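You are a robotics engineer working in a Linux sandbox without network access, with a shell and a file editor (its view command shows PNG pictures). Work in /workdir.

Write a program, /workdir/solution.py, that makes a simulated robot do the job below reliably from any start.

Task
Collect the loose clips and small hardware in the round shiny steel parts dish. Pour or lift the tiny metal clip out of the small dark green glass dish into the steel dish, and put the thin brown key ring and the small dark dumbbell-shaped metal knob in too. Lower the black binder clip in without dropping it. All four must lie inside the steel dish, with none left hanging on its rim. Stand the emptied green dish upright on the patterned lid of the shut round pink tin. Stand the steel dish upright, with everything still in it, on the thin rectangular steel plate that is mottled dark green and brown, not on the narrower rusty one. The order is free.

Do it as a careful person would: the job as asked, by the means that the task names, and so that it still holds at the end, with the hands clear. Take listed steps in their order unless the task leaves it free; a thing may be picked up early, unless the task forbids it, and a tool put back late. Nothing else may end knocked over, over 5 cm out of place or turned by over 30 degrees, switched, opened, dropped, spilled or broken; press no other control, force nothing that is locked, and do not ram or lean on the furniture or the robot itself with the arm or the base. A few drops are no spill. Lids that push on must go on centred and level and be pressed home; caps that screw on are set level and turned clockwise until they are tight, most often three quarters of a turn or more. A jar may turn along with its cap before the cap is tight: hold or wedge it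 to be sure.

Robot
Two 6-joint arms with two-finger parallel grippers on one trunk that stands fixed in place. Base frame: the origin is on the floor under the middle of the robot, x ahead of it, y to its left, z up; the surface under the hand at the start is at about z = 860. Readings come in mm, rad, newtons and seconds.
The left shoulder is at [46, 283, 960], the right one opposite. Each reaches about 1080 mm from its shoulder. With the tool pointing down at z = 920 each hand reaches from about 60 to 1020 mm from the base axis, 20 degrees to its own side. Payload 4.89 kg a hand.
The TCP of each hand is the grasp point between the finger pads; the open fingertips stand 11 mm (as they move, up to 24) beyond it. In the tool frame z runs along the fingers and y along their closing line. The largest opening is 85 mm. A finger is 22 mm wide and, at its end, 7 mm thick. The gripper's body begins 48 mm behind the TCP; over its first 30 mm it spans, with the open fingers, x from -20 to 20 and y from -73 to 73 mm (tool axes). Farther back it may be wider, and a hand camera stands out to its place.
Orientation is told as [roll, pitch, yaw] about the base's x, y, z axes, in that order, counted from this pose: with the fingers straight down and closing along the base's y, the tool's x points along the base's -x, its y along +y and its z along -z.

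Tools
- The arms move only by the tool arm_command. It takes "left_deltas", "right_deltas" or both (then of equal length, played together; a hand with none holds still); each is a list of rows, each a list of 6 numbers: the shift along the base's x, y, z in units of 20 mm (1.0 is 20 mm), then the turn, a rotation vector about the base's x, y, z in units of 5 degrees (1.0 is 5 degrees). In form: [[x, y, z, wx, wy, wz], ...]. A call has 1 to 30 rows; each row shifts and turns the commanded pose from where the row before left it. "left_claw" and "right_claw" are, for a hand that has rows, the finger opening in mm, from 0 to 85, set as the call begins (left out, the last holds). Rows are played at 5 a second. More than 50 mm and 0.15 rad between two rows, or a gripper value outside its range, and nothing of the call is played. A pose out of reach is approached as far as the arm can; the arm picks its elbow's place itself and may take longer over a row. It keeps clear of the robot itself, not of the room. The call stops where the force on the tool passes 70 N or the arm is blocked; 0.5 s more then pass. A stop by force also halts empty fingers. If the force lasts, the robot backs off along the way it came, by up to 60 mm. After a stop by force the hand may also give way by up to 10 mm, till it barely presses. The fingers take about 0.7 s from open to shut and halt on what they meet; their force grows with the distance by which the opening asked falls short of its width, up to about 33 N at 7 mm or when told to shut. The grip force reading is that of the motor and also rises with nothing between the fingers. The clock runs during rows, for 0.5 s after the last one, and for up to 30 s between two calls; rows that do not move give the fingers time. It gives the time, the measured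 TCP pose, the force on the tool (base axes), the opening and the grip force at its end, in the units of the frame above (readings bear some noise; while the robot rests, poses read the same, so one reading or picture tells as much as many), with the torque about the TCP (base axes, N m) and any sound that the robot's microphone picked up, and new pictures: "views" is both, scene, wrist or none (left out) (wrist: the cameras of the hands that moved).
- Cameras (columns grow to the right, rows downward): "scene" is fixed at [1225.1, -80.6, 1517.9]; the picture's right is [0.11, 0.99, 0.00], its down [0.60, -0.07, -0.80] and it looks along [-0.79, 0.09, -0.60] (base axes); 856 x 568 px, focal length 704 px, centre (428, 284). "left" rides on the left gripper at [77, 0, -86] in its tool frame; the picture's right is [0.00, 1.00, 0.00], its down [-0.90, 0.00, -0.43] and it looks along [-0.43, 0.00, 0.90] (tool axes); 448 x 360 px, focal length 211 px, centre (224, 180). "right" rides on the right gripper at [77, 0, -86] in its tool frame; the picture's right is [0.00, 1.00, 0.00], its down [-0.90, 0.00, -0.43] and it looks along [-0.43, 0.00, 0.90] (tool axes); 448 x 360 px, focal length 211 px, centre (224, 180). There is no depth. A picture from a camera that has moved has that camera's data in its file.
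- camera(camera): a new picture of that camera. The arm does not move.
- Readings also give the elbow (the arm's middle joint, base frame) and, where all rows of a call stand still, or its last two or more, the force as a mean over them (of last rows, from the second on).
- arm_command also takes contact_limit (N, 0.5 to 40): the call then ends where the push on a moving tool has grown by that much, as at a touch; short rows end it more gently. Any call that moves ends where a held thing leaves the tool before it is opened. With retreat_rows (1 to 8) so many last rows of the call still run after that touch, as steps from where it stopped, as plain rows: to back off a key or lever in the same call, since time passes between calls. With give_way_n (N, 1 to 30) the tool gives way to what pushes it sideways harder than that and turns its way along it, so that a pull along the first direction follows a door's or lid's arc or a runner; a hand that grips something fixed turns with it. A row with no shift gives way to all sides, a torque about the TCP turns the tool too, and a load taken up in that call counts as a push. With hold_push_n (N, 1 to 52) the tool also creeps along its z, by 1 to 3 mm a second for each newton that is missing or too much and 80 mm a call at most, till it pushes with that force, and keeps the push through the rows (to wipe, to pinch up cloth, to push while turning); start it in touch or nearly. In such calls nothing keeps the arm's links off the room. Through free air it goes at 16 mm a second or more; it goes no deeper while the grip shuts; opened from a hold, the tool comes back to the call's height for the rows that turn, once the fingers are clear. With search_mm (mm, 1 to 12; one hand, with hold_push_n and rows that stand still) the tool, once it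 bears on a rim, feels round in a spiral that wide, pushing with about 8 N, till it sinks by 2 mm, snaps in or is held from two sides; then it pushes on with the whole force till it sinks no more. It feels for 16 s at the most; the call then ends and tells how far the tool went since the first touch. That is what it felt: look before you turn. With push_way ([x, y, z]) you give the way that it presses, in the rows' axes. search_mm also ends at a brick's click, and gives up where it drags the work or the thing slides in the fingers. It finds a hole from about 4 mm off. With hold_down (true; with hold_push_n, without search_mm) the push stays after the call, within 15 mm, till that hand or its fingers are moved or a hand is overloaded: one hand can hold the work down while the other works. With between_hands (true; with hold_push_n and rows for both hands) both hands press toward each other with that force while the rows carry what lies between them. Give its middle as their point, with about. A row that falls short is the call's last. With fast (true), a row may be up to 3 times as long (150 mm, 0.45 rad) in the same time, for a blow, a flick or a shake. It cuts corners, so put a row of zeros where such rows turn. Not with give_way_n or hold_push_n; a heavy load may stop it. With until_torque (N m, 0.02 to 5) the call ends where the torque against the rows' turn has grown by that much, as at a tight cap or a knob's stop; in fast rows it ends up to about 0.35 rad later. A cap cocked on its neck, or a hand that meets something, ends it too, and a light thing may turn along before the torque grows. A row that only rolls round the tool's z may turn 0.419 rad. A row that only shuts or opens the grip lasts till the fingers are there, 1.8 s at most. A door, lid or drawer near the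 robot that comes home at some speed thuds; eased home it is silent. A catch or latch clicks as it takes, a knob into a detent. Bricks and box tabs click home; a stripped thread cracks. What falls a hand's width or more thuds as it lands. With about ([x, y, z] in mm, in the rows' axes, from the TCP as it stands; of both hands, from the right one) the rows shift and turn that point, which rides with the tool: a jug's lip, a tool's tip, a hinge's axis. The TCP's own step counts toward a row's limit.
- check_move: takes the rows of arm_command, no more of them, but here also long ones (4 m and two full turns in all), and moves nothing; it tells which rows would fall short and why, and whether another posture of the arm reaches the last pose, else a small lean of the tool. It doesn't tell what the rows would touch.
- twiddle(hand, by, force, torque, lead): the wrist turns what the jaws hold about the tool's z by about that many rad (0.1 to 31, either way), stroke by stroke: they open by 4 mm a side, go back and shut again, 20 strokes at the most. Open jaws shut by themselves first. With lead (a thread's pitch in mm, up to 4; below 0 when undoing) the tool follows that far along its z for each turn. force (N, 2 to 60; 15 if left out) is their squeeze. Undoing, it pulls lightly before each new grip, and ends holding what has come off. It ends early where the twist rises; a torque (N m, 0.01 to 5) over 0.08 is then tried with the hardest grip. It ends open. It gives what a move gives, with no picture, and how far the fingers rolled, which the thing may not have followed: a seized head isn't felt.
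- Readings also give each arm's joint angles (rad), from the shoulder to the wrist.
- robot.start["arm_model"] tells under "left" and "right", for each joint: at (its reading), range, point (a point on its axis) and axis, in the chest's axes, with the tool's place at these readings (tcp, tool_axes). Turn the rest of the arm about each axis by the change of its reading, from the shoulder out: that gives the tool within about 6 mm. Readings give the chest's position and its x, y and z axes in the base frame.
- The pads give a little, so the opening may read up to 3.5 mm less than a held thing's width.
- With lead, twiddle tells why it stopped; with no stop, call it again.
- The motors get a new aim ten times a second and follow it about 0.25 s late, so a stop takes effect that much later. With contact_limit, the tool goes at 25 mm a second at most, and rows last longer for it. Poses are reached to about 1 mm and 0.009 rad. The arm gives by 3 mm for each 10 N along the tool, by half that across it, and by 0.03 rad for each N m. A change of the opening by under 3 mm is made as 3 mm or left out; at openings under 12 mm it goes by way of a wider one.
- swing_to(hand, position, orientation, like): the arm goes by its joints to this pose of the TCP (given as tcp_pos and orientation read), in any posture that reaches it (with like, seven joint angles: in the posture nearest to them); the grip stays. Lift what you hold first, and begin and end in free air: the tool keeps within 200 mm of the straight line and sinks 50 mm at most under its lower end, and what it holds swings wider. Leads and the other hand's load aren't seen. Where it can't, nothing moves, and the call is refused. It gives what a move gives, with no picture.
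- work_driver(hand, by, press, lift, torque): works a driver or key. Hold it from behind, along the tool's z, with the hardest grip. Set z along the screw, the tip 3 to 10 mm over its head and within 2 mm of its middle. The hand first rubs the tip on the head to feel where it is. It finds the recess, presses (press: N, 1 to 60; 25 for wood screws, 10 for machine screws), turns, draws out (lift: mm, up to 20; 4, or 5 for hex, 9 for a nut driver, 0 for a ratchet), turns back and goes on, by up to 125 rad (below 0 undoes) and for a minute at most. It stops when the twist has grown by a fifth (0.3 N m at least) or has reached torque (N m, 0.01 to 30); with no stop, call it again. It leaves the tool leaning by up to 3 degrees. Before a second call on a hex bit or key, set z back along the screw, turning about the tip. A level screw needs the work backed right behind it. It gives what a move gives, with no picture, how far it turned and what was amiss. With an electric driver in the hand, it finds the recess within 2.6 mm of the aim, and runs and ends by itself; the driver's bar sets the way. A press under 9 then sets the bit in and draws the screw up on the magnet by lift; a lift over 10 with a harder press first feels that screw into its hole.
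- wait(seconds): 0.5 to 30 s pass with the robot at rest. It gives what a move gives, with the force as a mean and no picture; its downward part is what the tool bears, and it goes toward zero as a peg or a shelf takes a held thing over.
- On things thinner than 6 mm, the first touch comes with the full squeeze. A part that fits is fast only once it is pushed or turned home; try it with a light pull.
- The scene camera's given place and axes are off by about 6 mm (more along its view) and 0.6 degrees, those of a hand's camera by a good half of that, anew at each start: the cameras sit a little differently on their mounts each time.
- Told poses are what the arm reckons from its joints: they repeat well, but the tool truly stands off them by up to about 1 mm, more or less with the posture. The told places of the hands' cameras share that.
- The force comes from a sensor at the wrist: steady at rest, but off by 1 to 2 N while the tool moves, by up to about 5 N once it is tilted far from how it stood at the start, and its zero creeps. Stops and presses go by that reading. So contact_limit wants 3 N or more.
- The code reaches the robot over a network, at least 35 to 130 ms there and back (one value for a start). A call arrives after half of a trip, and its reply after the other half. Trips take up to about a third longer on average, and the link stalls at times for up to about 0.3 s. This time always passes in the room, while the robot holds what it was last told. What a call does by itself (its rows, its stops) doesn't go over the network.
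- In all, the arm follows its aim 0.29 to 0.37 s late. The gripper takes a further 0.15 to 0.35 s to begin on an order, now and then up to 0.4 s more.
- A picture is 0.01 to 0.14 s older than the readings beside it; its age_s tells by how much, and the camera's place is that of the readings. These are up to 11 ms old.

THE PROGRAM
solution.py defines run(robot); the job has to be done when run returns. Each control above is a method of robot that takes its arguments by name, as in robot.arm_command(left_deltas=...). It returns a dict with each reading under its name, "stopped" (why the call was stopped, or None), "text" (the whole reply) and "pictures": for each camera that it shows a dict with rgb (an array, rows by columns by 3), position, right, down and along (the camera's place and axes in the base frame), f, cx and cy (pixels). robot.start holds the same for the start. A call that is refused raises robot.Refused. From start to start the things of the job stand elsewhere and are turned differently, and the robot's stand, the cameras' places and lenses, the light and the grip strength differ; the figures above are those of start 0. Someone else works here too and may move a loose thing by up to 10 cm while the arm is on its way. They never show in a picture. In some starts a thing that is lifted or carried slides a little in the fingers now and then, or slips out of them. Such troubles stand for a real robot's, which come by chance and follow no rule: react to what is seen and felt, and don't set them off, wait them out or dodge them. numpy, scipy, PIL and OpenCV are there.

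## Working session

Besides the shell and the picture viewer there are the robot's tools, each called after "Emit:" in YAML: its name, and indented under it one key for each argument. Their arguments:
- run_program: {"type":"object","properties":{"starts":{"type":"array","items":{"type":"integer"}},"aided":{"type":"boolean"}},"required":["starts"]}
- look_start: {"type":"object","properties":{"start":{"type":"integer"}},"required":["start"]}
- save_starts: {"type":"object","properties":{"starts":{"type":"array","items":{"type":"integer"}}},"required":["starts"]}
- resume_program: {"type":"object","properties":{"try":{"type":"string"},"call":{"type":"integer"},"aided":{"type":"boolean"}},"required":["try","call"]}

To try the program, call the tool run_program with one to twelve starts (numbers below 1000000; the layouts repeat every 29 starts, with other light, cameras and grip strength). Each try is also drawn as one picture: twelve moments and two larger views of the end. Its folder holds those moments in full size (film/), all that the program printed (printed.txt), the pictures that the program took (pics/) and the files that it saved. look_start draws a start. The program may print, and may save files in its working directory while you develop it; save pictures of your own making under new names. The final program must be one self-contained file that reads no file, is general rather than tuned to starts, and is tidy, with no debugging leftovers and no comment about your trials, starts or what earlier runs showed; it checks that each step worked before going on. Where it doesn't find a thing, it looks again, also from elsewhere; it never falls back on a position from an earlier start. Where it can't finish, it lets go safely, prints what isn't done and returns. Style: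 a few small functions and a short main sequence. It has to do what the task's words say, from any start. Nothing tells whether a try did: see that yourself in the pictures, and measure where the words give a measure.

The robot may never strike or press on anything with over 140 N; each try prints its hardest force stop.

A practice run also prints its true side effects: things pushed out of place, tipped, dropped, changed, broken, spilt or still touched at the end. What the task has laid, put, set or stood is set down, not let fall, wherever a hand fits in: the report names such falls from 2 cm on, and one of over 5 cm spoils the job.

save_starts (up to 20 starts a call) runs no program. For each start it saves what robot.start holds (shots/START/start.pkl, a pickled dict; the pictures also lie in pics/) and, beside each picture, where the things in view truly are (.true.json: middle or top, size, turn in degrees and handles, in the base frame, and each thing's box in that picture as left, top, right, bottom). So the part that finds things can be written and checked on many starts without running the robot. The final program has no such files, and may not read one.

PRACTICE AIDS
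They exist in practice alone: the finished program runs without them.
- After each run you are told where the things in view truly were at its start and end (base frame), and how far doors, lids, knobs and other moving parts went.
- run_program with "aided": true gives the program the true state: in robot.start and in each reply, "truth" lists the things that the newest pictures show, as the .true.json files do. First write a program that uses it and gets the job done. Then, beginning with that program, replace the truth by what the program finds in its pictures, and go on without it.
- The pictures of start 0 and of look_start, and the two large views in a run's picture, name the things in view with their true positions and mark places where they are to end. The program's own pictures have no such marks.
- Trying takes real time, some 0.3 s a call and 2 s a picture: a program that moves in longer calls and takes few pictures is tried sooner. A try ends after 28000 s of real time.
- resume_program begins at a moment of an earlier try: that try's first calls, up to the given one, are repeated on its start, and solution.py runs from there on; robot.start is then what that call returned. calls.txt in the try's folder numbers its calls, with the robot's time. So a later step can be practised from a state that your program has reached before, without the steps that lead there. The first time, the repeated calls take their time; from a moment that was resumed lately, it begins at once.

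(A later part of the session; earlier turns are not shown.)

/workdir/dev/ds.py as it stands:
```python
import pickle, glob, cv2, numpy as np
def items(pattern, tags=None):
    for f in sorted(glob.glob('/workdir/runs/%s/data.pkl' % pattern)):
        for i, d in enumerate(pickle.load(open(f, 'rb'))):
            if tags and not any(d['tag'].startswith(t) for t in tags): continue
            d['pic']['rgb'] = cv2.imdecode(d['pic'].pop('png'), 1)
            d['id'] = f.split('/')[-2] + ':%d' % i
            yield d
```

```bash
cd /workdir/dev; cat harness.py; echo ------; cat x_drop.py; echo ------; cat e_j.py; echo -----; cat show; echo ----; cat t11.py; echo ----; cat layouts.txt
```

```text
# ================= dev harness =================
import pickle as _pk, time as _time, builtins as _b
_LOG = open('log.txt', 'w', buffering=1); _DATA = []; _TRUTH = {}; _T = [0]; _TAG = ['']
np.set_printoptions(precision=1, suppress=True, linewidth=200)
_N = {'binder clip': 'binder clip', 'key ring': 'key ring', 'metal clip': 'metal clip', 'knob': 'metal knob', 'steel dish': 'steel parts dish',
      'green dish': 'dark green dish', 'tin': 'tin lid', 'plate': 'green steel plate'}
def _log(*a): _LOG.write('%6.1f ' % _T[0] + ' '.join(map(str, a)) + '\n')
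def print(*a): _log('!!', *a); _b.print('%.0f' % _T[0], *a)
def _note(r):
    for t in r.get('truth') or []: _TRUTH[t['name']] = t
_locate = locate
def locate(name, pics, centre, within, covers=(), **kw):
    t0 = _time.process_time(); pic = pics[0]; s = _locate(name, pics, centre, within, covers, **kw)
    t = _TRUTH.get(_N.get(name))
    _log('  locate', name, 'r', within, 'at', np.round(centre), '-> %.2f' % s.score, s.xy, s.angle, '| true %s %s' % (t['centre'], t.get('yaw')) if t else '', '%.1fs' % (_time.process_time() - t0), 'pic', pic.get('n'))
    if 'n' in pic: _DATA[pic['n']]['calls'].append((name, centre, within, covers, tuple(s)))
    return s
_picture = Hand.picture
def _pic(self):
    p = _picture(self); q = {k: v for k, v in p.items() if k != 'rgb'}; q['png'] = cv2.imencode('.png', p['rgb'])[1]
    p['n'] = len(_DATA); _DATA.append(dict(tag=_TAG[0], cam=self.side, pic=q, truth=dict(_TRUTH), calls=[], pos=self.pos, held=self.taken_at is not None)); return p
Hand.picture = _pic
_not_bare = not_bare
def not_bare(pic, xy):
    r = _not_bare(pic, xy); _log('  not_bare', r); return r
_done = done
def done(bench, what, *a):
    _TAG[0] = what; _log('STEP', what); return _done(bench, what, *a)
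class _Robot:
    def __init__(s, r): s.r = r; s.start = r.start; s.Refused = r.Refused; s.n = 0
    def camera(s, **kw): r = s.r.camera(**kw); s.n += 1; _note(r); return r
    def arm_command(s, **kw):
        r = s.r.arm_command(**kw); s.n += 1; _T[0] = r['t']; h = 'left' if 'left_deltas' in kw else 'right'
        if r['stopped'] or h + '_claw' in kw:
            _log('  call', s.n, h, np.array(r[h + '_tcp_pos']), 'open', r[h + '_opening'], 'F', r[h + '_ft_force'], 'T', r[h + '_ft_torque'], 'claw %s' % kw.get(h + '_claw'), 'touch' if 'as was asked' in (r['stopped'] or '') else 'STOP ' + r['stopped'] if r['stopped'] else '')
        if 'sound' in r['text'].lower() or 'thud' in r['text']: _log('  SOUND', [l for l in r['text'].splitlines() if 'sound' in l.lower() or 'thud' in l])
        return r
_run = run
def run(robot):
    _note(robot.start)
    try: _run(_Robot(robot))
    finally: _pk.dump(_DATA, open('data.pkl', 'wb')); _log('END cpu %.0f' % _time.process_time())
------

# ---- deliberate drops, to practise the recovery
_rng = np.random.default_rng()
_dropped = set()
_carry = Hand.carry
def _dcarry(self, xy, yaw=None, step=20):
    if self.taken_at is not None and _TAG[0] not in _dropped:
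        _dropped.add(_TAG[0]); f = _rng.choice([0, _rng.uniform(.1, .9), _rng.uniform(.1, .9), _rng.uniform(.6, 1)])
        if f: _carry(self, self.pos[:2] + f * (xy - self.pos[:2]), None, step)
        w = float(self.reading('opening')); _log('DROP at %.2f' % f, self.pos)
        self.robot.arm_command(**{self.side + '_deltas': [[0] * 6] * 3, self.side + '_claw': min(85, w + 10)})
        self.play(np.zeros((3, 6)), **{self.side + '_claw': 0})
    _carry(self, xy, yaw, step)
Hand.carry = _dcarry
------
from ds import *
from sol import *
import glob,sys
np.set_printoptions(precision=2,suppress=True,linewidth=200)
for f in sorted(glob.glob('/workdir/runs/*/data.pkl')):
    run=f.split('/')[-2]
    if run<'009' or run.startswith('012'): continue
    its=[]
    for d in items(run):
        its.append(d)
        if len(its)==8: break
    for k,y in ((0,300),(4,-300)):
        pics=[d['pic'] for d in its[k:k+4]]; centre=np.array([450.,y])
        e=mount_error(pics,centre)
        views=[(p,View([p],centre,260,BENCH,1.0)) for p in pics]
        pairs=[(p,q,same_spots(a,b)) for (p,a),(q,b) in combinations(views,2)]
        g=[apart(on_bench(p,xy[:,0],e),on_bench(q,xy[:,1],e)) for p,q,xy in pairs]
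        print(run,y,e,' '.join('%d/%d'%((x<1.5).sum(),len(x)) for x in g))
-----
#!/bin/bash
grep -v ' r 190 ' /workdir/runs/$1/log.txt | sed 's/ T \[[^]]*\]//; s/ [0-9.]*s pic/ pic/; s/claw None//' | cut -c1-150 | awk -v a=$2 -v b=$3 '$1>=a && $1<=b'
----
from ds import *
import sys
def mont(run, idx, out='a.png', cols=4):
    its=list(items(run)); ims=[]
    for i in idx:
        im=np.ascontiguousarray(its[i]['pic']['rgb'][...,::-1]); cv2.putText(im,str(i),(5,20),0,.6,(0,255,255),2); ims.append(im)
    while len(ims)%cols: ims.append(ims[0]*0)
    cv2.imwrite(out,np.vstack([np.hstack(ims[i:i+cols]) for i in range(0,len(ims),cols)]))
if __name__=='__main__': mont(sys.argv[1],[int(x) for x in sys.argv[2].split(',')],sys.argv[3] if len(sys.argv)>3 else 'a.png',int(sys.argv[4]) if len(sys.argv)>4 else 3)
----
12 volt supply
   14 [685.0, 734.0, 905.0] [110.0, 132.0, 90.0] 0.0 0 [860.0, 950.0]  
binder clip
   0 [682.0, -239.0, 871.0] [50.0, 52.0, 19.0] 73.0 0 [862.0, 880.0]  
   1 [573.0, -369.0, 871.0] [50.0, 52.0, 19.0] -68.0 0 [862.0, 880.0]  
   2 [508.0, -431.0, 871.0] [50.0, 52.0, 19.0] -5.0 0 [862.0, 880.0]  
   3 [748.0, -333.0, 871.0] [50.0, 52.0, 19.0] 17.0 0 [862.0, 880.0]  
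   4 [504.0, -281.0, 871.0] [50.0, 52.0, 19.0] 86.0 0 [862.0, 880.0]  
   5 [481.0, -246.0, 871.0] [50.0, 52.0, 19.0] 131.0 0 [862.0, 880.0]  
   6 [573.0, -203.0, 871.0] [50.0, 52.0, 19.0] -175.0 0 [862.0, 880.0]  
   7 [589.0, -397.0, 871.0] [50.0, 52.0, 19.0] 7.0 0 [862.0, 880.0]  
   8 [689.0, -209.0, 871.0] [50.0, 52.0, 19.0] 7.0 0 [862.0, 880.0]  
   9 [512.0, -390.0, 871.0] [50.0, 52.0, 19.0] 148.0 0 [862.0, 880.0]  
   10 [649.0, -397.0, 871.0] [50.0, 52.0, 19.0] -162.0 0 [862.0, 880.0]  
   11 [724.0, -295.0, 871.0] [50.0, 52.0, 19.0] 96.0 0 [862.0, 880.0]  
   12 [528.0, -289.0, 871.0] [50.0, 52.0, 19.0] 104.0 0 [862.0, 880.0]  
   13 [653.0, -135.0, 871.0] [50.0, 52.0, 19.0] 103.0 0 [862.0, 880.0]  
   14 [511.0, -261.0, 871.0] [50.0, 52.0, 19.0] -77.0 0 [862.0, 880.0]  
   15 [723.0, -233.0, 871.0] [50.0, 52.0, 19.0] 103.0 0 [862.0, 880.0]  
   16 [590.0, -286.0, 871.0] [50.0, 52.0, 19.0] -49.0 0 [862.0, 880.0]  
   17 [570.0, -404.0, 871.0] [50.0, 52.0, 19.0] -41.0 0 [862.0, 880.0]  
   18 [630.0, -172.0, 871.0] [50.0, 52.0, 19.0] 87.0 0 [862.0, 880.0]  
   19 [644.0, -354.0, 871.0] [50.0, 52.0, 19.0] -68.0 0 [862.0, 880.0]  
   20 [618.0, -272.0, 871.0] [50.0, 52.0, 19.0] -30.0 0 [862.0, 880.0]  
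   21 [533.0, -316.0, 871.0] [50.0, 52.0, 19.0] -134.0 0 [862.0, 880.0]  
   22 [668.0, -270.0, 871.0] [50.0, 52.0, 19.0] -158.0 0 [862.0, 880.0]  
   23 [641.0, -339.0, 871.0] [50.0, 52.0, 19.0] 24.0 0 [862.0, 880.0]  
   24 [560.0, -281.0, 871.0] [50.0, 52.0, 19.0] 102.0 0 [862.0, 880.0]  
   25 [526.0, -224.0, 871.0] [50.0, 52.0, 19.0] -75.0 0 [862.0, 880.0]  
   26 [578.0, -166.0, 871.0] [50.0, 52.0, 19.0] 48.0 0 [862.0, 880.0]  
   27 [564.0, -356.0, 871.0] [50.0, 52.0, 19.0] -95.0 0 [862.0, 880.0]  
   28 [701.0, -425.0, 871.0] [50.0, 52.0, 19.0] 19.0 0 [862.0, 880.0]  
black power test lead
   1 [629.0, 482.0, 883.0] None None None None  
   5 [579.0, 532.0, 883.0] None None None None  
   7 [579.0, 482.0, 883.0] None None None None  
   13 [629.0, 482.0, 883.0] None None None None  
   14 [679.0, 532.0, 883.0] None None None None  
   16 [629.0, 432.0, 883.0] None None None None  
   17 [679.0, 482.0, 883.0] None None None None  
   20 [679.0, 482.0, 883.0] None None None None  
   21 [579.0, 482.0, 883.0] None None None None  
   25 [629.0, 482.0, 883.0] None None None None  
   28 [629.0, 432.0, 883.0] None None None None  
clip handle
   0 [693.0, -243.0, 873.0] None None None None [-0.29, -0.96, 0.0] [680.0, -239.0, 881.0]
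   2 [507.0, -443.0, 873.0] None None None None [-1.0, 0.08, 0.0] [508.0, -429.0, 881.0]
   4 [516.0, -282.0, 873.0] None None None None [-0.07, -1.0, 0.0] [502.0, -281.0, 881.0]
   5 [490.0, -238.0, 873.0] None None None None [0.66, -0.75, 0.0] [480.0, -247.0, 881.0]
   6 [573.0, -191.0, 873.0] None None None None [1.0, 0.08, 0.0] [574.0, -205.0, 881.0]
   8 [691.0, -220.0, 873.0] None None None None [-0.99, -0.12, 0.0] [689.0, -207.0, 881.0]
   9 [519.0, -380.0, 873.0] None None None None [0.84, -0.54, 0.0] [511.0, -391.0, 881.0]
   10 [646.0, -386.0, 873.0] None None None None [0.95, 0.31, 0.0] [650.0, -399.0, 881.0]
   11 [736.0, -294.0, 873.0] None None None None [0.11, -0.99, 0.0] [722.0, -295.0, 881.0]
   12 [539.0, -286.0, 873.0] None None None None [0.24, -0.97, 0.0] [526.0, -290.0, 881.0]
   13 [665.0, -133.0, 873.0] None None None None [0.23, -0.97, 0.0] [651.0, -136.0, 881.0]
   14 [499.0, -263.0, 873.0] None None None None [-0.23, 0.97, 0.0] [513.0, -260.0, 881.0]
   15 [735.0, -231.0, 873.0] None None None None [0.22, -0.98, 0.0] [722.0, -234.0, 881.0]
   16 [581.0, -294.0, 873.0] None None None None [-0.66, 0.75, 0.0] [591.0, -285.0, 881.0]
   17 [562.0, -413.0, 873.0] None None None None [-0.76, 0.66, 0.0] [571.0, -403.0, 881.0]
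   18 [642.0, -173.0, 873.0] None None None None [-0.06, -1.0, 0.0] [628.0, -172.0, 881.0]
   19 [633.0, -358.0, 873.0] None None None None [-0.37, 0.93, 0.0] [646.0, -353.0, 881.0]
   20 [612.0, -282.0, 873.0] None None None None [-0.87, 0.5, 0.0] [619.0, -270.0, 881.0]
   22 [663.0, -259.0, 873.0] None None None None [0.92, 0.38, 0.0] [669.0, -271.0, 881.0]
   23 [646.0, -349.0, 873.0] None None None None [-0.92, -0.4, 0.0] [641.0, -337.0, 881.0]
   24 [571.0, -278.0, 873.0] None None None None [0.21, -0.98, 0.0] [558.0, -281.0, 881.0]
   25 [515.0, -227.0, 873.0] None None None None [-0.26, 0.97, 0.0] [528.0, -224.0, 881.0]
   26 [587.0, -174.0, 873.0] None None None None [-0.67, -0.74, 0.0] [577.0, -165.0, 881.0]
   27 [552.0, -355.0, 873.0] None None None None [0.09, 1.0, 0.0] [566.0, -356.0, 881.0]
clip jaw
   0 [547.0, 197.0, 872.0] None None None None [-0.73, -0.68, 0.0] [548.0, 201.0, 871.0]
   1 [547.0, 197.0, 872.0] None None None None [-0.73, -0.68, 0.0] [548.0, 201.0, 871.0]
   2 [497.0, 147.0, 872.0] None None None None [-0.73, -0.68, 0.0] [498.0, 151.0, 871.0]
   3 [597.0, 247.0, 872.0] None None None None [-0.73, -0.68, 0.0] [598.0, 251.0, 871.0]
   4 [547.0, 197.0, 872.0] None None None None [-0.73, -0.68, 0.0] [548.0, 201.0, 871.0]
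   5 [497.0, 247.0, 872.0] None None None None [-0.73, -0.68, 0.0] [498.0, 251.0, 871.0]
   6 [597.0, 197.0, 872.0] None None None None [-0.73, -0.68, 0.0] [598.0, 201.0, 871.0]
   7 [497.0, 197.0, 872.0] None None None None [-0.73, -0.68, 0.0] [498.0, 201.0, 871.0]
   8 [597.0, 247.0, 872.0] None None None None [-0.73, -0.68, 0.0] [598.0, 251.0, 871.0]
   9 [547.0, 147.0, 872.0] None None None None [-0.73, -0.68, 0.0] [548.0, 151.0, 871.0]
   10 [597.0, 147.0, 872.0] None None None None [-0.73, -0.68, 0.0] [598.0, 151.0, 871.0]
   11 [547.0, 197.0, 872.0] None None None None [-0.73, -0.68, 0.0] [548.0, 201.0, 871.0]
   12 [497.0, 247.0, 872.0] None None None None [-0.73, -0.68, 0.0] [498.0, 251.0, 871.0]
   13 [547.0, 197.0, 872.0] None None None None [-0.73, -0.68, 0.0] [548.0, 201.0, 871.0]
   14 [597.0, 247.0, 872.0] None None None None [-0.73, -0.68, 0.0] [598.0, 251.0, 871.0]
   15 [547.0, 247.0, 872.0] None None None None [-0.73, -0.68, 0.0] [548.0, 251.0, 871.0]
   16 [547.0, 147.0, 872.0] None None None None [-0.73, -0.68, 0.0] [548.0, 151.0, 871.0]
   17 [597.0, 197.0, 872.0] None None None None [-0.73, -0.68, 0.0] [598.0, 201.0, 871.0]
   18 [547.0, 197.0, 872.0] None None None None [-0.73, -0.68, 0.0] [548.0, 201.0, 871.0]
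   19 [547.0, 147.0, 872.0] None None None None [-0.73, -0.68, 0.0] [548.0, 151.0, 871.0]
   20 [597.0, 197.0, 872.0] None None None None [-0.73, -0.68, 0.0] [598.0, 201.0, 871.0]
   21 [497.0, 197.0, 872.0] None None None None [-0.73, -0.68, 0.0] [498.0, 201.0, 871.0]
   22 [597.0, 197.0, 872.0] None None None None [-0.73, -0.68, 0.0] [598.0, 201.0, 871.0]
   23 [547.0, 197.0, 872.0] None None None None [-0.73, -0.68, 0.0] [548.0, 201.0, 871.0]
   24 [547.0, 197.0, 872.0] None None None None [-0.73, -0.68, 0.0] [548.0, 201.0, 871.0]
   25 [547.0, 197.0, 872.0] None None None None [-0.73, -0.68, 0.0] [548.0, 201.0, 871.0]
   26 [497.0, 247.0, 872.0] None None None None [-0.73, -0.68, 0.0] [498.0, 251.0, 871.0]
   27 [547.0, 197.0, 872.0] None None None None [-0.73, -0.68, 0.0] [548.0, 201.0, 871.0]
   28 [547.0, 147.0, 872.0] None None None None [-0.73, -0.68, 0.0] [548.0, 151.0, 871.0]
dark green dish
   0 [550.0, 200.0, 866.0] [88.0, 86.0, 12.0] 90.0 0 [860.0, 872.0]  
   1 [550.0, 200.0, 866.0] [88.0, 86.0, 12.0] 90.0 0 [860.0, 872.0]  
   2 [500.0, 150.0, 866.0] [88.0, 86.0, 12.0] 90.0 0 [860.0, 872.0]  
   3 [600.0, 250.0, 866.0] [88.0, 86.0, 12.0] 90.0 0 [860.0, 872.0]  
   4 [550.0, 200.0, 866.0] [88.0, 86.0, 12.0] 90.0 0 [860.0, 872.0]  
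   5 [500.0, 250.0, 866.0] [88.0, 86.0, 12.0] 90.0 0 [860.0, 872.0]  
   6 [600.0, 200.0, 866.0] [88.0, 86.0, 12.0] 90.0 0 [860.0, 872.0]  
   7 [500.0, 200.0, 866.0] [88.0, 86.0, 12.0] 90.0 0 [860.0, 872.0]  
   8 [600.0, 250.0, 866.0] [88.0, 86.0, 12.0] 90.0 0 [860.0, 872.0]  
   9 [550.0, 150.0, 866.0] [88.0, 86.0, 12.0] 90.0 0 [860.0, 872.0]  
   10 [600.0, 150.0, 866.0] [88.0, 86.0, 12.0] 90.0 0 [860.0, 872.0]  
   11 [550.0, 200.0, 866.0] [88.0, 86.0, 12.0] 90.0 0 [860.0, 872.0]  
   12 [500.0, 250.0, 866.0] [88.0, 86.0, 12.0] 90.0 0 [860.0, 872.0]  
   13 [550.0, 200.0, 866.0] [88.0, 86.0, 12.0] 90.0 0 [860.0, 872.0]  
   14 [600.0, 250.0, 866.0] [88.0, 86.0, 12.0] 90.0 0 [860.0, 872.0]  
   15 [550.0, 250.0, 866.0] [88.0, 86.0, 12.0] 90.0 0 [860.0, 872.0]  
   16 [550.0, 150.0, 866.0] [88.0, 86.0, 12.0] 90.0 0 [860.0, 872.0]  
   17 [600.0, 200.0, 866.0] [88.0, 86.0, 12.0] 90.0 0 [860.0, 872.0]  
   18 [550.0, 200.0, 866.0] [88.0, 86.0, 12.0] 90.0 0 [860.0, 872.0]  
   19 [550.0, 150.0, 866.0] [88.0, 86.0, 12.0] 90.0 0 [860.0, 872.0]  
   20 [600.0, 200.0, 866.0] [88.0, 86.0, 12.0] 90.0 0 [860.0, 872.0]  
   21 [500.0, 200.0, 866.0] [88.0, 86.0, 12.0] 90.0 0 [860.0, 872.0]  
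   22 [600.0, 200.0, 866.0] [88.0, 86.0, 12.0] 90.0 0 [860.0, 872.0]  
   23 [550.0, 200.0, 866.0] [88.0, 86.0, 12.0] 90.0 0 [860.0, 872.0]  
   24 [550.0, 200.0, 866.0] [88.0, 86.0, 12.0] 90.0 0 [860.0, 872.0]  
   25 [550.0, 200.0, 866.0] [88.0, 86.0, 12.0] 90.0 0 [860.0, 872.0]  
   26 [500.0, 250.0, 866.0] [88.0, 86.0, 12.0] 90.0 0 [860.0, 872.0]  
   27 [550.0, 200.0, 866.0] [88.0, 86.0, 12.0] 90.0 0 [860.0, 872.0]  
   28 [550.0, 150.0, 866.0] [88.0, 86.0, 12.0] 90.0 0 [860.0, 872.0]  
gasket eye
   6 [807.0, -126.0, 871.0] [9.0, 9.0, 2.0] 88.0 8 [869.0, 873.0]  
   8 [807.0, -76.0, 871.0] [9.0, 9.0, 2.0] 88.0 8 [869.0, 873.0]  
   11 [757.0, -126.0, 871.0] [9.0, 9.0, 2.0] 88.0 8 [869.0, 873.0]  
   12 [707.0, -76.0, 871.0] [9.0, 9.0, 2.0] 88.0 8 [869.0, 873.0]  
   13 [757.0, -126.0, 871.0] [9.0, 9.0, 2.0] 88.0 8 [869.0, 873.0]  
< truncated lines 228-344 >
...[600.0, 250.0, 868.0] [14.0, 25.0, 6.0] 90.0 0 [865.0, 871.0]  
   15 [550.0, 250.0, 868.0] [14.0, 25.0, 6.0] 90.0 0 [865.0, 871.0]  
   16 [550.0, 150.0, 868.0] [14.0, 25.0, 6.0] 90.0 0 [865.0, 871.0]  
   17 [600.0, 200.0, 868.0] [14.0, 25.0, 6.0] 90.0 0 [865.0, 871.0]  
   18 [550.0, 200.0, 868.0] [14.0, 25.0, 6.0] 90.0 0 [865.0, 871.0]  
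   19 [550.0, 150.0, 868.0] [14.0, 25.0, 6.0] 90.0 0 [865.0, 871.0]  
   20 [600.0, 200.0, 868.0] [14.0, 25.0, 6.0] 90.0 0 [865.0, 871.0]  
   21 [500.0, 200.0, 868.0] [14.0, 25.0, 6.0] 90.0 0 [865.0, 871.0]  
   23 [550.0, 200.0, 868.0] [14.0, 25.0, 6.0] 90.0 0 [865.0, 871.0]  
   24 [550.0, 200.0, 868.0] [14.0, 25.0, 6.0] 90.0 0 [865.0, 871.0]  
   25 [550.0, 200.0, 868.0] [14.0, 25.0, 6.0] 90.0 0 [865.0, 871.0]  
   26 [500.0, 250.0, 868.0] [14.0, 25.0, 6.0] 90.0 0 [865.0, 871.0]  
   28 [550.0, 150.0, 868.0] [14.0, 25.0, 6.0] 90.0 0 [865.0, 871.0]  
metal knob
   0 [716.0, 151.0, 871.0] [33.0, 23.0, 22.0] 90.0 0 [860.0, 882.0]  
   1 [716.0, 151.0, 871.0] [33.0, 23.0, 22.0] 90.0 0 [860.0, 882.0]  
   2 [666.0, 101.0, 871.0] [33.0, 23.0, 22.0] 90.0 0 [860.0, 882.0]  
   3 [766.0, 201.0, 871.0] [33.0, 23.0, 22.0] 90.0 0 [860.0, 882.0]  
   4 [716.0, 151.0, 871.0] [33.0, 23.0, 22.0] 90.0 0 [860.0, 882.0]  
   5 [666.0, 201.0, 871.0] [33.0, 23.0, 22.0] 90.0 0 [860.0, 882.0]  
   6 [766.0, 151.0, 871.0] [33.0, 23.0, 22.0] 90.0 0 [860.0, 882.0]  
   7 [666.0, 151.0, 871.0] [33.0, 23.0, 22.0] 90.0 0 [860.0, 882.0]  
   8 [766.0, 201.0, 871.0] [33.0, 23.0, 22.0] 90.0 0 [860.0, 882.0]  
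   9 [716.0, 101.0, 871.0] [33.0, 23.0, 22.0] 90.0 0 [860.0, 882.0]  
   10 [766.0, 101.0, 871.0] [33.0, 23.0, 22.0] 90.0 0 [860.0, 882.0]  
   11 [716.0, 151.0, 871.0] [33.0, 23.0, 22.0] 90.0 0 [860.0, 882.0]  
   12 [666.0, 201.0, 871.0] [33.0, 23.0, 22.0] 90.0 0 [860.0, 882.0]  
   13 [716.0, 151.0, 871.0] [33.0, 23.0, 22.0] 90.0 0 [860.0, 882.0]  
   14 [766.0, 201.0, 871.0] [33.0, 23.0, 22.0] 90.0 0 [860.0, 882.0]  
   15 [716.0, 201.0, 871.0] [33.0, 23.0, 22.0] 90.0 0 [860.0, 882.0]  
   16 [716.0, 101.0, 871.0] [33.0, 23.0, 22.0] 90.0 0 [860.0, 882.0]  
   17 [766.0, 151.0, 871.0] [33.0, 23.0, 22.0] 90.0 0 [860.0, 882.0]  
   18 [716.0, 151.0, 871.0] [33.0, 23.0, 22.0] 90.0 0 [860.0, 882.0]  
   19 [716.0, 101.0, 871.0] [33.0, 23.0, 22.0] 90.0 0 [860.0, 882.0]  
   20 [766.0, 151.0, 871.0] [33.0, 23.0, 22.0] 90.0 0 [860.0, 882.0]  
   21 [666.0, 151.0, 871.0] [33.0, 23.0, 22.0] 90.0 0 [860.0, 882.0]  
   22 [766.0, 151.0, 871.0] [33.0, 23.0, 22.0] 90.0 0 [860.0, 882.0]  
   23 [716.0, 151.0, 871.0] [33.0, 23.0, 22.0] 90.0 0 [860.0, 882.0]  
   24 [716.0, 151.0, 871.0] [33.0, 23.0, 22.0] 90.0 0 [860.0, 882.0]  
   25 [716.0, 151.0, 871.0] [33.0, 23.0, 22.0] 90.0 0 [860.0, 882.0]  
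   26 [666.0, 201.0, 871.0] [33.0, 23.0, 22.0] 90.0 0 [860.0, 882.0]  
   27 [716.0, 151.0, 871.0] [33.0, 23.0, 22.0] 90.0 0 [860.0, 882.0]  
   28 [716.0, 101.0, 871.0] [33.0, 23.0, 22.0] 90.0 0 [860.0, 882.0]  
red test plug
   5 [555.0, 695.0, 963.0] [10.0, 10.0, 45.0] 90.0 0 [940.0, 985.0]  
   14 [655.0, 695.0, 963.0] [10.0, 10.0, 45.0] 90.0 0 [940.0, 985.0]  
round steel block
   0 [692.0, 101.0, 877.0] [58.0, 58.0, 34.0] 90.0 0 [860.0, 894.0]  
   1 [692.0, 101.0, 877.0] [58.0, 58.0, 34.0] 90.0 0 [860.0, 894.0]  
   2 [642.0, 51.0, 877.0] [58.0, 58.0, 34.0] 90.0 0 [860.0, 894.0]  
   3 [742.0, 151.0, 877.0] [58.0, 58.0, 34.0] 90.0 0 [860.0, 894.0]  
   4 [692.0, 101.0, 877.0] [58.0, 58.0, 34.0] 90.0 0 [860.0, 894.0]  
   5 [642.0, 151.0, 877.0] [58.0, 58.0, 34.0] 90.0 0 [860.0, 894.0]  
   6 [742.0, 101.0, 877.0] [58.0, 58.0, 34.0] 90.0 0 [860.0, 894.0]  
   7 [642.0, 101.0, 877.0] [58.0, 58.0, 34.0] 90.0 0 [860.0, 894.0]  
   12 [642.0, 151.0, 877.0] [58.0, 58.0, 34.0] 90.0 0 [860.0, 894.0]  
   13 [692.0, 101.0, 877.0] [58.0, 58.0, 34.0] 90.0 0 [860.0, 894.0]  
   14 [742.0, 151.0, 877.0] [58.0, 58.0, 34.0] 90.0 0 [860.0, 894.0]  
   15 [692.0, 151.0, 877.0] [58.0, 58.0, 34.0] 90.0 0 [860.0, 894.0]  
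   16 [692.0, 52.0, 877.0] [58.0, 58.0, 34.0] 90.0 0 [860.0, 894.0]  
   17 [742.0, 101.0, 877.0] [58.0, 58.0, 34.0] 90.0 0 [860.0, 894.0]  
   18 [692.0, 101.0, 877.0] [58.0, 58.0, 34.0] 90.0 0 [860.0, 894.0]  
   20 [742.0, 101.0, 877.0] [58.0, 58.0, 34.0] 90.0 0 [860.0, 894.0]  
   22 [742.0, 101.0, 877.0] [58.0, 58.0, 34.0] 90.0 0 [860.0, 894.0]  
   24 [692.0, 101.0, 877.0] [58.0, 58.0, 34.0] 90.0 0 [860.0, 894.0]  
   25 [692.0, 101.0, 877.0] [58.0, 58.0, 34.0] 90.0 0 [860.0, 894.0]  
   27 [692.0, 101.0, 877.0] [58.0, 58.0, 34.0] 90.0 0 [860.0, 894.0]  
   28 [692.0, 51.0, 877.0] [58.0, 58.0, 34.0] 90.0 0 [860.0, 894.0]  
round tin
   0 [682.0, 323.0, 869.0] [106.0, 104.0, 17.0] 90.0 0 [860.0, 877.0]  
   1 [682.0, 323.0, 869.0] [106.0, 104.0, 17.0] 90.0 0 [860.0, 877.0]  
   2 [632.0, 273.0, 869.0] [106.0, 104.0, 17.0] 90.0 0 [860.0, 877.0]  
   3 [732.0, 373.0, 869.0] [106.0, 104.0, 17.0] 90.0 0 [860.0, 877.0]  
   4 [682.0, 323.0, 869.0] [106.0, 104.0, 17.0] 90.0 0 [860.0, 877.0]  
   5 [632.0, 373.0, 869.0] [106.0, 104.0, 17.0] 90.0 0 [860.0, 877.0]  
   6 [732.0, 323.0, 869.0] [106.0, 104.0, 17.0] 90.0 0 [860.0, 877.0]  
   7 [632.0, 323.0, 869.0] [106.0, 104.0, 17.0] 90.0 0 [860.0, 877.0]  
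   9 [682.0, 273.0, 869.0] [106.0, 104.0, 17.0] 90.0 0 [860.0, 877.0]  
   13 [682.0, 323.0, 869.0] [106.0, 104.0, 17.0] 90.0 0 [860.0, 877.0]  
   14 [732.0, 373.0, 869.0] [106.0, 104.0, 17.0] 90.0 0 [860.0, 877.0]  
   15 [682.0, 373.0, 869.0] [106.0, 104.0, 17.0] 90.0 0 [860.0, 877.0]  
   16 [682.0, 273.0, 869.0] [106.0, 104.0, 17.0] 90.0 0 [860.0, 877.0]  
   17 [732.0, 323.0, 869.0] [106.0, 104.0, 17.0] 90.0 0 [860.0, 877.0]  
   18 [682.0, 323.0, 869.0] [106.0, 104.0, 17.0] 90.0 0 [860.0, 877.0]  
   20 [732.0, 323.0, 869.0] [106.0, 104.0, 17.0] 90.0 0 [860.0, 877.0]  
   21 [632.0, 323.0, 869.0] [106.0, 104.0, 17.0] 90.0 0 [860.0, 877.0]  
   23 [682.0, 323.0, 869.0] [106.0, 104.0, 17.0] 90.0 0 [860.0, 877.0]  
   24 [682.0, 323.0, 869.0] [106.0, 104.0, 17.0] 90.0 0 [860.0, 877.0]  
   25 [682.0, 323.0, 869.0] [106.0, 104.0, 17.0] 90.0 0 [860.0, 877.0]  
   26 [632.0, 373.0, 869.0] [106.0, 104.0, 17.0] 90.0 0 [860.0, 877.0]  
   27 [682.0, 323.0, 869.0] [106.0, 104.0, 17.0] 90.0 0 [860.0, 877.0]  
   28 [682.0, 273.0, 869.0] [106.0, 104.0, 17.0] 90.0 0 [860.0, 877.0]  
scale pan
   0 [695.0, 25.0, 972.0] None None None None [0.0, 0.0, -1.0] 
   1 [695.0, 25.0, 972.0] None None None None [0.0, 0.0, -1.0] 
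   2 [645.0, -25.0, 972.0] None None None None [0.0, 0.0, -1.0] 
   3 [745.0, 75.0, 972.0] None None None None [0.0, 0.0, -1.0] 
   4 [695.0, 25.0, 972.0] None None None None [0.0, 0.0, -1.0] 
   5 [645.0, 75.0, 972.0] None None None None [0.0, 0.0, -1.0] 
   6 [745.0, 25.0, 972.0] None None None None [0.0, 0.0, -1.0] 
   7 [645.0, 25.0, 972.0] None None None None [0.0, 0.0, -1.0] 
   8 [745.0, 75.0, 972.0] None None None None [0.0, 0.0, -1.0] 
   9 [695.0, -25.0, 972.0] None None None None [0.0, 0.0, -1.0] 
   10 [745.0, -25.0, 972.0] None None None None [0.0, 0.0, -1.0] 
   11 [695.0, 25.0, 972.0] None None None None [0.0, 0.0, -1.0] 
   12 [645.0, 75.0, 972.0] None None None None [0.0, 0.0, -1.0] 
   13 [695.0, 25.0, 972.0] None None None None [0.0, 0.0, -1.0] 
   15 [695.0, 75.0, 972.0] None None None None [0.0, 0.0, -1.0] 
   16 [695.0, -25.0, 972.0] None None None None [0.0, 0.0, -1.0] 
   17 [745.0, 25.0, 972.0] None None None None [0.0, 0.0, -1.0] 
   18 [695.0, 25.0, 972.0] None None None None [0.0, 0.0, -1.0] 
   19 [695.0, -25.0, 972.0] None None None None [0.0, 0.0, -1.0] 
   20 [745.0, 25.0, 972.0] None None None None [0.0, 0.0, -1.0] 
   21 [645.0, 25.0, 972.0] None None None None [0.0, 0.0, -1.0] 
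   22 [745.0, 25.0, 972.0] None None None None [0.0, 0.0, -1.0] 
   23 [695.0, 25.0, 972.0] None None None None [0.0, 0.0, -1.0] 
   24 [695.0, 25.0, 972.0] None None None None [0.0, 0.0, -1.0] 
   25 [695.0, 25.0, 972.0] None None None None [0.0, 0.0, -1.0] 
   26 [645.0, 75.0, 972.0] None None None None [0.0, 0.0, -1.0] 
   27 [695.0, 25.0, 972.0] None None None None [0.0, 0.0, -1.0] 
   28 [695.0, -25.0, 972.0] None None None None [0.0, 0.0, -1.0] 
scale pointer
   21 [672.0, 11.0, 942.0] None None None None [0.4, -0.05, -0.91] 
spring scale
   1 [716.0, 23.0, 904.0] [52.0, 85.0, 88.0] 84.0 0 [860.0, 948.0]  
   2 [666.0, -27.0, 904.0] [52.0, 85.0, 88.0] 84.0 0 [860.0, 948.0]  
   3 [766.0, 73.0, 904.0] [52.0, 85.0, 88.0] 84.0 0 [860.0, 948.0]  
   4 [716.0, 23.0, 904.0] [52.0, 85.0, 88.0] 84.0 0 [860.0, 948.0]  
   6 [766.0, 23.0, 904.0] [52.0, 85.0, 88.0] 84.0 0 [860.0, 948.0]  
   7 [666.0, 23.0, 904.0] [52.0, 85.0, 88.0] 84.0 0 [860.0, 948.0]  
   8 [766.0, 73.0, 904.0] [52.0, 85.0, 88.0] 84.0 0 [860.0, 948.0]  
   9 [716.0, -27.0, 904.0] [52.0, 85.0, 88.0] 84.0 0 [860.0, 948.0]  
   10 [766.0, -27.0, 904.0] [52.0, 85.0, 88.0] 84.0 0 [860.0, 948.0]  
   11 [716.0, 23.0, 904.0] [52.0, 85.0, 88.0] 84.0 0 [860.0, 948.0]  
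   12 [666.0, 73.0, 904.0] [52.0, 85.0, 88.0] 84.0 0 [860.0, 948.0]  
   17 [766.0, 23.0, 904.0] [52.0, 85.0, 88.0] 84.0 0 [860.0, 948.0]  
   18 [716.0, 23.0, 904.0] [52.0, 85.0, 88.0] 84.0 0 [860.0, 948.0]  
   19 [716.0, -27.0, 904.0] [52.0, 85.0, 88.0] 84.0 0 [860.0, 948.0]  
   20 [766.0, 23.0, 904.0] [52.0, 85.0, 88.0] 84.0 0 [860.0, 948.0]  
   21 [666.0, 23.0, 904.0] [52.0, 85.0, 88.0] 84.0 0 [860.0, 948.0]  
   22 [766.0, 23.0, 904.0] [52.0, 85.0, 88.0] 84.0 0 [860.0, 948.0]  
   23 [716.0, 23.0, 904.0] [52.0, 85.0, 88.0] 84.0 0 [860.0, 948.0]  
   25 [716.0, 23.0, 904.0] [52.0, 85.0, 88.0] 84.0 0 [860.0, 948.0]  
   26 [666.0, 73.0, 904.0] [52.0, 85.0, 88.0] 84.0 0 [860.0, 948.0]  
   27 [716.0, 23.0, 904.0] [52.0, 85.0, 88.0] 84.0 0 [860.0, 948.0]  
   28 [716.0, -27.0, 904.0] [52.0, 85.0, 88.0] 84.0 0 [860.0, 948.0]  
steel parts dish
   0 [340.0, -30.0, 881.0] [150.0, 146.0, 42.0] -106.0 0 [860.0, 902.0]  
   1 [454.0, -31.0, 881.0] [150.0, 146.0, 42.0] -30.0 0 [860.0, 902.0]  
   2 [358.0, -26.0, 881.0] [150.0, 146.0, 42.0] 51.0 0 [860.0, 902.0]  
   3 [399.0, 139.0, 881.0] [150.0, 146.0, 42.0] -127.0 0 [860.0, 902.0]  
   4 [372.0, 43.0, 881.0] [150.0, 146.0, 42.0] -124.0 0 [860.0, 902.0]  
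   5 [289.0, 136.0, 881.0] [150.0, 146.0, 42.0] 164.0 0 [860.0, 902.0]  
   6 [556.0, -35.0, 881.0] [150.0, 146.0, 42.0] -93.0 0 [860.0, 902.0]  
   7 [309.0, 39.0, 881.0] [150.0, 146.0, 42.0] -176.0 0 [860.0, 902.0]  
   8 [417.0, 22.0, 881.0] [150.0, 146.0, 42.0] -5.0 0 [860.0, 902.0]  
   9 [393.0, 29.0, 881.0] [150.0, 146.0, 42.0] 86.0 0 [860.0, 902.0]  
   10 [509.0, -82.0, 881.0] [150.0, 146.0, 42.0] -159.0 0 [860.0, 902.0]  
   11 [447.0, 8.0, 881.0] [150.0, 146.0, 42.0] -94.0 0 [860.0, 902.0]  
   12 [388.0, -34.0, 881.0] [150.0, 146.0, 42.0] 125.0 0 [860.0, 902.0]  
   13 [471.0, -26.0, 881.0] [150.0, 146.0, 42.0] 173.0 0 [860.0, 902.0]  
   14 [506.0, 112.0, 881.0] [150.0, 146.0, 42.0] -178.0 0 [860.0, 902.0]  
   15 [377.0, 85.0, 881.0] [150.0, 146.0, 42.0] -4.0 0 [860.0, 902.0]  
   16 [353.0, -55.0, 881.0] [150.0, 146.0, 42.0] 49.0 0 [860.0, 902.0]  
   17 [477.0, -13.0, 881.0] [150.0, 146.0, 42.0] 78.0 0 [860.0, 902.0]  
   18 [358.0, -43.0, 881.0] [150.0, 146.0, 42.0] 35.0 0 [860.0, 902.0]  
   19 [423.0, -18.0, 881.0] [150.0, 146.0, 42.0] 101.0 0 [860.0, 902.0]  
   20 [492.0, -10.0, 881.0] [150.0, 146.0, 42.0] 161.0 0 [860.0, 902.0]  
   21 [301.0, 136.0, 881.0] [150.0, 146.0, 42.0] -157.0 0 [860.0, 902.0]  
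   22 [542.0, -89.0, 881.0] [150.0, 146.0, 42.0] -18.0 0 [860.0, 902.0]  
   23 [346.0, 153.0, 881.0] [150.0, 146.0, 42.0] 113.0 0 [860.0, 902.0]  
   24 [388.0, 55.0, 881.0] [150.0, 146.0, 42.0] 83.0 0 [860.0, 902.0]  
   25 [375.0, 110.0, 881.0] [150.0, 146.0, 42.0] 25.0 0 [860.0, 902.0]  
   26 [331.0, 128.0, 881.0] [150.0, 146.0, 42.0] 34.0 0 [860.0, 902.0]  
   27 [378.0, 4.0, 881.0] [150.0, 146.0, 42.0] 113.0 0 [860.0, 902.0]  
   28 [343.0, 126.0, 881.0] [150.0, 146.0, 42.0] -175.0 0 [860.0, 902.0]  
supply switch
   14 [719.0, 666.0, 908.0] None None None None [-1.0, 0.0, 0.0] [719.0, 666.0, 908.0]
thin white lead
   4 [777.0, -106.0, 868.0] None None None None  
   8 [827.0, -56.0, 868.0] None None None None  
   9 [777.0, -156.0, 868.0] None None None None  
   11 [777.0, -106.0, 868.0] None None None None  
   19 [777.0, -156.0, 868.0] None None None None  
   23 [777.0, -106.0, 868.0] None None None None  
   26 [727.0, -56.0, 868.0] None None None None  
   27 [777.0, -106.0, 868.0] None None None None  
tin lid
   0 [682.0, 323.0, 876.0] [110.0, 110.0, 7.0] 90.0 0 [872.0, 879.0]  
   1 [682.0, 323.0, 876.0] [110.0, 110.0, 7.0] 90.0 0 [872.0, 879.0]  
   2 [632.0, 273.0, 876.0] [110.0, 110.0, 7.0] 90.0 0 [872.0, 879.0]  
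   3 [732.0, 373.0, 876.0] [110.0, 110.0, 7.0] 90.0 0 [872.0, 879.0]  
   4 [682.0, 323.0, 876.0] [110.0, 110.0, 7.0] 90.0 0 [872.0, 879.0]  
   5 [632.0, 373.0, 876.0] [110.0, 110.0, 7.0] 90.0 0 [872.0, 879.0]  
   6 [732.0, 323.0, 876.0] [110.0, 110.0, 7.0] 90.0 0 [872.0, 879.0]  
   7 [632.0, 323.0, 876.0] [110.0, 110.0, 7.0] 90.0 0 [872.0, 879.0]  
   8 [732.0, 373.0, 876.0] [110.0, 110.0, 7.0] 90.0 0 [872.0, 879.0]  
   9 [682.0, 273.0, 876.0] [110.0, 110.0, 7.0] 90.0 0 [872.0, 879.0]  
   10 [732.0, 273.0, 876.0] [110.0, 110.0, 7.0] 90.0 0 [872.0, 879.0]  
   11 [682.0, 323.0, 876.0] [110.0, 110.0, 7.0] 90.0 0 [872.0, 879.0]  
   12 [632.0, 373.0, 876.0] [110.0, 110.0, 7.0] 90.0 0 [872.0, 879.0]  
   13 [682.0, 323.0, 876.0] [110.0, 110.0, 7.0] 90.0 0 [872.0, 879.0]  
   14 [732.0, 373.0, 876.0] [110.0, 110.0, 7.0] 90.0 0 [872.0, 879.0]  
   15 [682.0, 373.0, 876.0] [110.0, 110.0, 7.0] 90.0 0 [872.0, 879.0]  
   16 [682.0, 273.0, 876.0] [110.0, 110.0, 7.0] 90.0 0 [872.0, 879.0]  
   17 [732.0, 323.0, 876.0] [110.0, 110.0, 7.0] 90.0 0 [872.0, 879.0]  
   18 [682.0, 323.0, 876.0] [110.0, 110.0, 7.0] 90.0 0 [872.0, 879.0]  
   19 [682.0, 273.0, 876.0] [110.0, 110.0, 7.0] 90.0 0 [872.0, 879.0]  
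   20 [732.0, 323.0, 876.0] [110.0, 110.0, 7.0] 90.0 0 [872.0, 879.0]  
   21 [632.0, 323.0, 876.0] [110.0, 110.0, 7.0] 90.0 0 [872.0, 879.0]  
   22 [732.0, 323.0, 876.0] [110.0, 110.0, 7.0] 90.0 0 [872.0, 879.0]  
   23 [682.0, 323.0, 876.0] [110.0, 110.0, 7.0] 90.0 0 [872.0, 879.0]  
   24 [682.0, 323.0, 876.0] [110.0, 110.0, 7.0] 90.0 0 [872.0, 879.0]  
   25 [682.0, 323.0, 876.0] [110.0, 110.0, 7.0] 90.0 0 [872.0, 879.0]  
   26 [632.0, 373.0, 876.0] [110.0, 110.0, 7.0] 90.0 0 [872.0, 879.0]  
   27 [682.0, 323.0, 876.0] [110.0, 110.0, 7.0] 90.0 0 [872.0, 879.0]  
   28 [682.0, 273.0, 876.0] [110.0, 110.0, 7.0] 90.0 0 [872.0, 879.0]  
white signal lead
   1 [792.0, 74.0, 866.0] None None None None  
   28 [792.0, 24.0, 866.0] None None None None  
wrapped cable hank
   1 [779.0, 225.0, 882.0] [188.0, 206.0, 45.0] 90.0 0 [860.0, 904.0]  
   5 [729.0, 275.0, 882.0] [188.0, 206.0, 45.0] 90.0 0 [860.0, 904.0]  
   7 [729.0, 225.0, 882.0] [188.0, 206.0, 45.0] 90.0 0 [860.0, 904.0]  
   20 [829.0, 225.0, 882.0] [188.0, 206.0, 45.0] 90.0 0 [860.0, 904.0]  
   28 [779.0, 175.0, 882.0] [188.0, 206.0, 45.0] 90.0 0 [860.0, 904.0]  
```

```bash
cd /workdir/dev; cat ds.py; echo ------; cat ev2.py; echo -----; cat e_k.py; echo ----; cat r_k.py; nproc; free -g
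```

```text
import pickle, glob, cv2, numpy as np
def items(pattern, tags=None):
    for f in sorted(glob.glob('/workdir/runs/%s/data.pkl' % pattern)):
        for i, d in enumerate(pickle.load(open(f, 'rb'))):
            if tags and not any(d['tag'].startswith(t) for t in tags): continue
            d['pic']['rgb'] = cv2.imdecode(d['pic'].pop('png'), 1)
            d['id'] = f.split('/')[-2] + ':%d' % i
            yield d
------
import collections, time, numpy as np, sol
from cache import items
from common import project
from sol import *
np.set_printoptions(precision=1,suppress=True,linewidth=200)
N = {'binder clip': 'binder clip', 'key ring': 'key ring', 'metal clip': 'metal clip', 'knob': 'metal knob', 'steel dish': 'steel parts dish',
      'green dish': 'dark green dish', 'tin': 'tin lid', 'plate': 'green steel plate'}
def maps(look, pic, centre, within, covers=()):
    view = View([pic], centre, within + look.reach, BENCH + look.height, 1.5, covers).cropped()
    score = look.scorer(view); S=np.zeros(view.seen.shape,np.float32); A=S*0
    for a in look.angles:
        s=score(turned(grid(look.reach, view.res), -a)); m=s>S; S[m]=s[m]; A[m]=a
    return S,A,view.xy
def group(d):
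    t=d['tag']
    if t.startswith('chk') or t=='move': return 'plate-exp'
    return t.split()[0] if t else 'cal'
def evaluate(name, look, data, show=3, within=200, far=25, off=(0,0)):
    R=collections.defaultdict(list); W=[]
    for d in data:
        p=d['pic']; t=d['truth'].get(N[name])
        if not t: continue
        c=np.array(t['centre'][:2])+turned(off,t.get('yaw',0)); ctr=p['position'][:2]+p['along'][:2]*100
        S,A,xy=maps(look,p,ctr,within); dist=apart(xy,c)
        Sf=np.where(dist>far,S,0); j=np.unravel_index(Sf.argmax(),S.shape)
        over=apart(ctr,c)
        if over<130 and dist.min()<2:
            i=np.unravel_index(np.where(dist<=far,S,0).argmax(),S.shape)
            k=group(d)+(' over' if over<50 else ' near')
            R[k].append((S[i],Sf[j],apart(xy[i],c))); W.append((S[i],Sf[j],d['id'],d['tag'],xy[j],apart(xy[i],c),over))
        else:
            R['(off)'].append((0,Sf[j],0)); W.append((9,Sf[j],d['id'],d['tag'],xy[j],0,over))
    for k,v in sorted(R.items()):
        v=np.array(v); print('  %-16s n=%3d true min %.2f p10 %.2f med %.2f | false max %.2f med %.2f | err med %.1f max %.1f'%(k,len(v),v[:,0].min(),np.percentile(v[:,0],10),np.median(v[:,0]),v[:,1].max(),np.median(v[:,1]),np.median(v[:,2]),v[:,2].max()))
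    for w in sorted([w for w in W if w[6]<50],key=lambda w:w[0])[:show]+sorted(W,key=lambda w:-w[1])[:show]: print('     %.2f %.2f'%w[:2],*w[2:5],'err %.1f off %.0f'%w[5:])
-----
from ev2 import *
import sys, pickle
cv2.setNumThreads(1)
part=int(sys.argv[1])
data=[]
for p in ('008*','009*','011*','013*','014*'):
    for d in items(p):
        if d['cam']=='scene' or d.get('held'): continue
        if d['id'].startswith('008'): ok=d['tag'] in ('over clip','over knob','over green','over tin')
        else: ok=any(c[0] in ('metal clip','green dish') and c[2]==100 for c in d['calls'])
        if ok: data.append(d)
data=data[part::2]
def variants(v):
    a=v.light.clip(-.8,.6)
    gate=ramp(v.yellow,-.02,-.1)*ramp(v.red,-.27,-.2)
    b=gate*ramp(v.light,-.2,.2)
    c=(v.light.clip(-.8,.6)-3*v.yellow.clip(-.2,.05))
    d=ramp(v.yellow,-.02,-.12)*ramp(v.light,-.2,.2)
    warm=ramp(v.blur(v.red,2),-.28,-.21)
    def score(p):
        o=box(p,(13.5,3.5)); sa=v.match(a,o,9,.1); sb=v.match(b,o,9,.1); sc=v.match(c,o,9,.15); sd=v.match(d,o,9,.1)
        return np.array([sa,sb,sc*warm,sd*warm,v.match(c,o,5,.15)*warm,np.minimum(sa,sd)*warm])
    return score
out=[]
for d in data:
    p=d['pic']; ctr=p['position'][:2]+p['along'][:2]*100; t=d['truth'].get('metal clip')
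    calls=[c for c in d.get('calls',[]) if c[0]=='metal clip']
    if t: c=np.array(t['centre'][:2]); on=t['centre'][2]<870 and apart(c,ctr)<50; kind='dish' if t['centre'][2]>867 else 'wood%d'%t['tilt']
    elif calls: c=calls[0][4][1]; on=True; kind='dish'
    else: continue
    sd=d['truth'].get('steel parts dish'); cov=[(np.array(sd['centre'][:2]),RIM,78),(np.array(sd['centre'][:2]),BENCH,62)] if sd else calls[0][3] if calls else []
    v=View([p],ctr,140+28,BENCH+12,1.5,cov).cropped(); f=variants(v)
    S=np.max([f(turned(grid(28,1.5),-a)) for a in range(0,180,12)],0)*(apart(v.xy,ctr)<140); dist=apart(v.xy,c)
    i=np.unravel_index((S[0]*(dist<10)).argmax(),dist.shape)
    out.append((d['id'],kind if on else None,(S*(dist<10)).max((1,2)),(S*(dist>22)).max((1,2)),[v.xy.reshape(-1,2)[(s*(dist>22)).argmax()] for s in S],(v.light[i],v.red[i],v.yellow[i])))
pickle.dump(out,open('k%d.pkl'%part,'wb'))
----
import pickle, numpy as np
np.set_printoptions(precision=2,suppress=True,linewidth=200)
o=pickle.load(open('k0.pkl','rb'))+pickle.load(open('k1.pkl','rb')); print(len(o))
T=np.array([x[2] for x in o if x[1]=='dish']); C=np.array([x[5] for x in o if x[1]=='dish']); print('dish',len(T),'min',T.min(0),'med',np.median(T,0),'colour min',C.min(0),'max',C.max(0))
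for x in o:
    if x[1] and x[1]!='dish': print(x[0],x[1],x[2],np.array(x[5]))
F=np.array([x[3] for x in o]); print('false max',F.max(0),'p95',np.percentile(F,95,0),'med',np.median(F,0))
for k in range(F.shape[1]): x=o[F[:,k].argmax()]; print(k,x[0],x[4][k])
2
               total        used        free      shared  buff/cache   available
Mem:               3           0           3           0           0           3
Swap:              0           0           0
```

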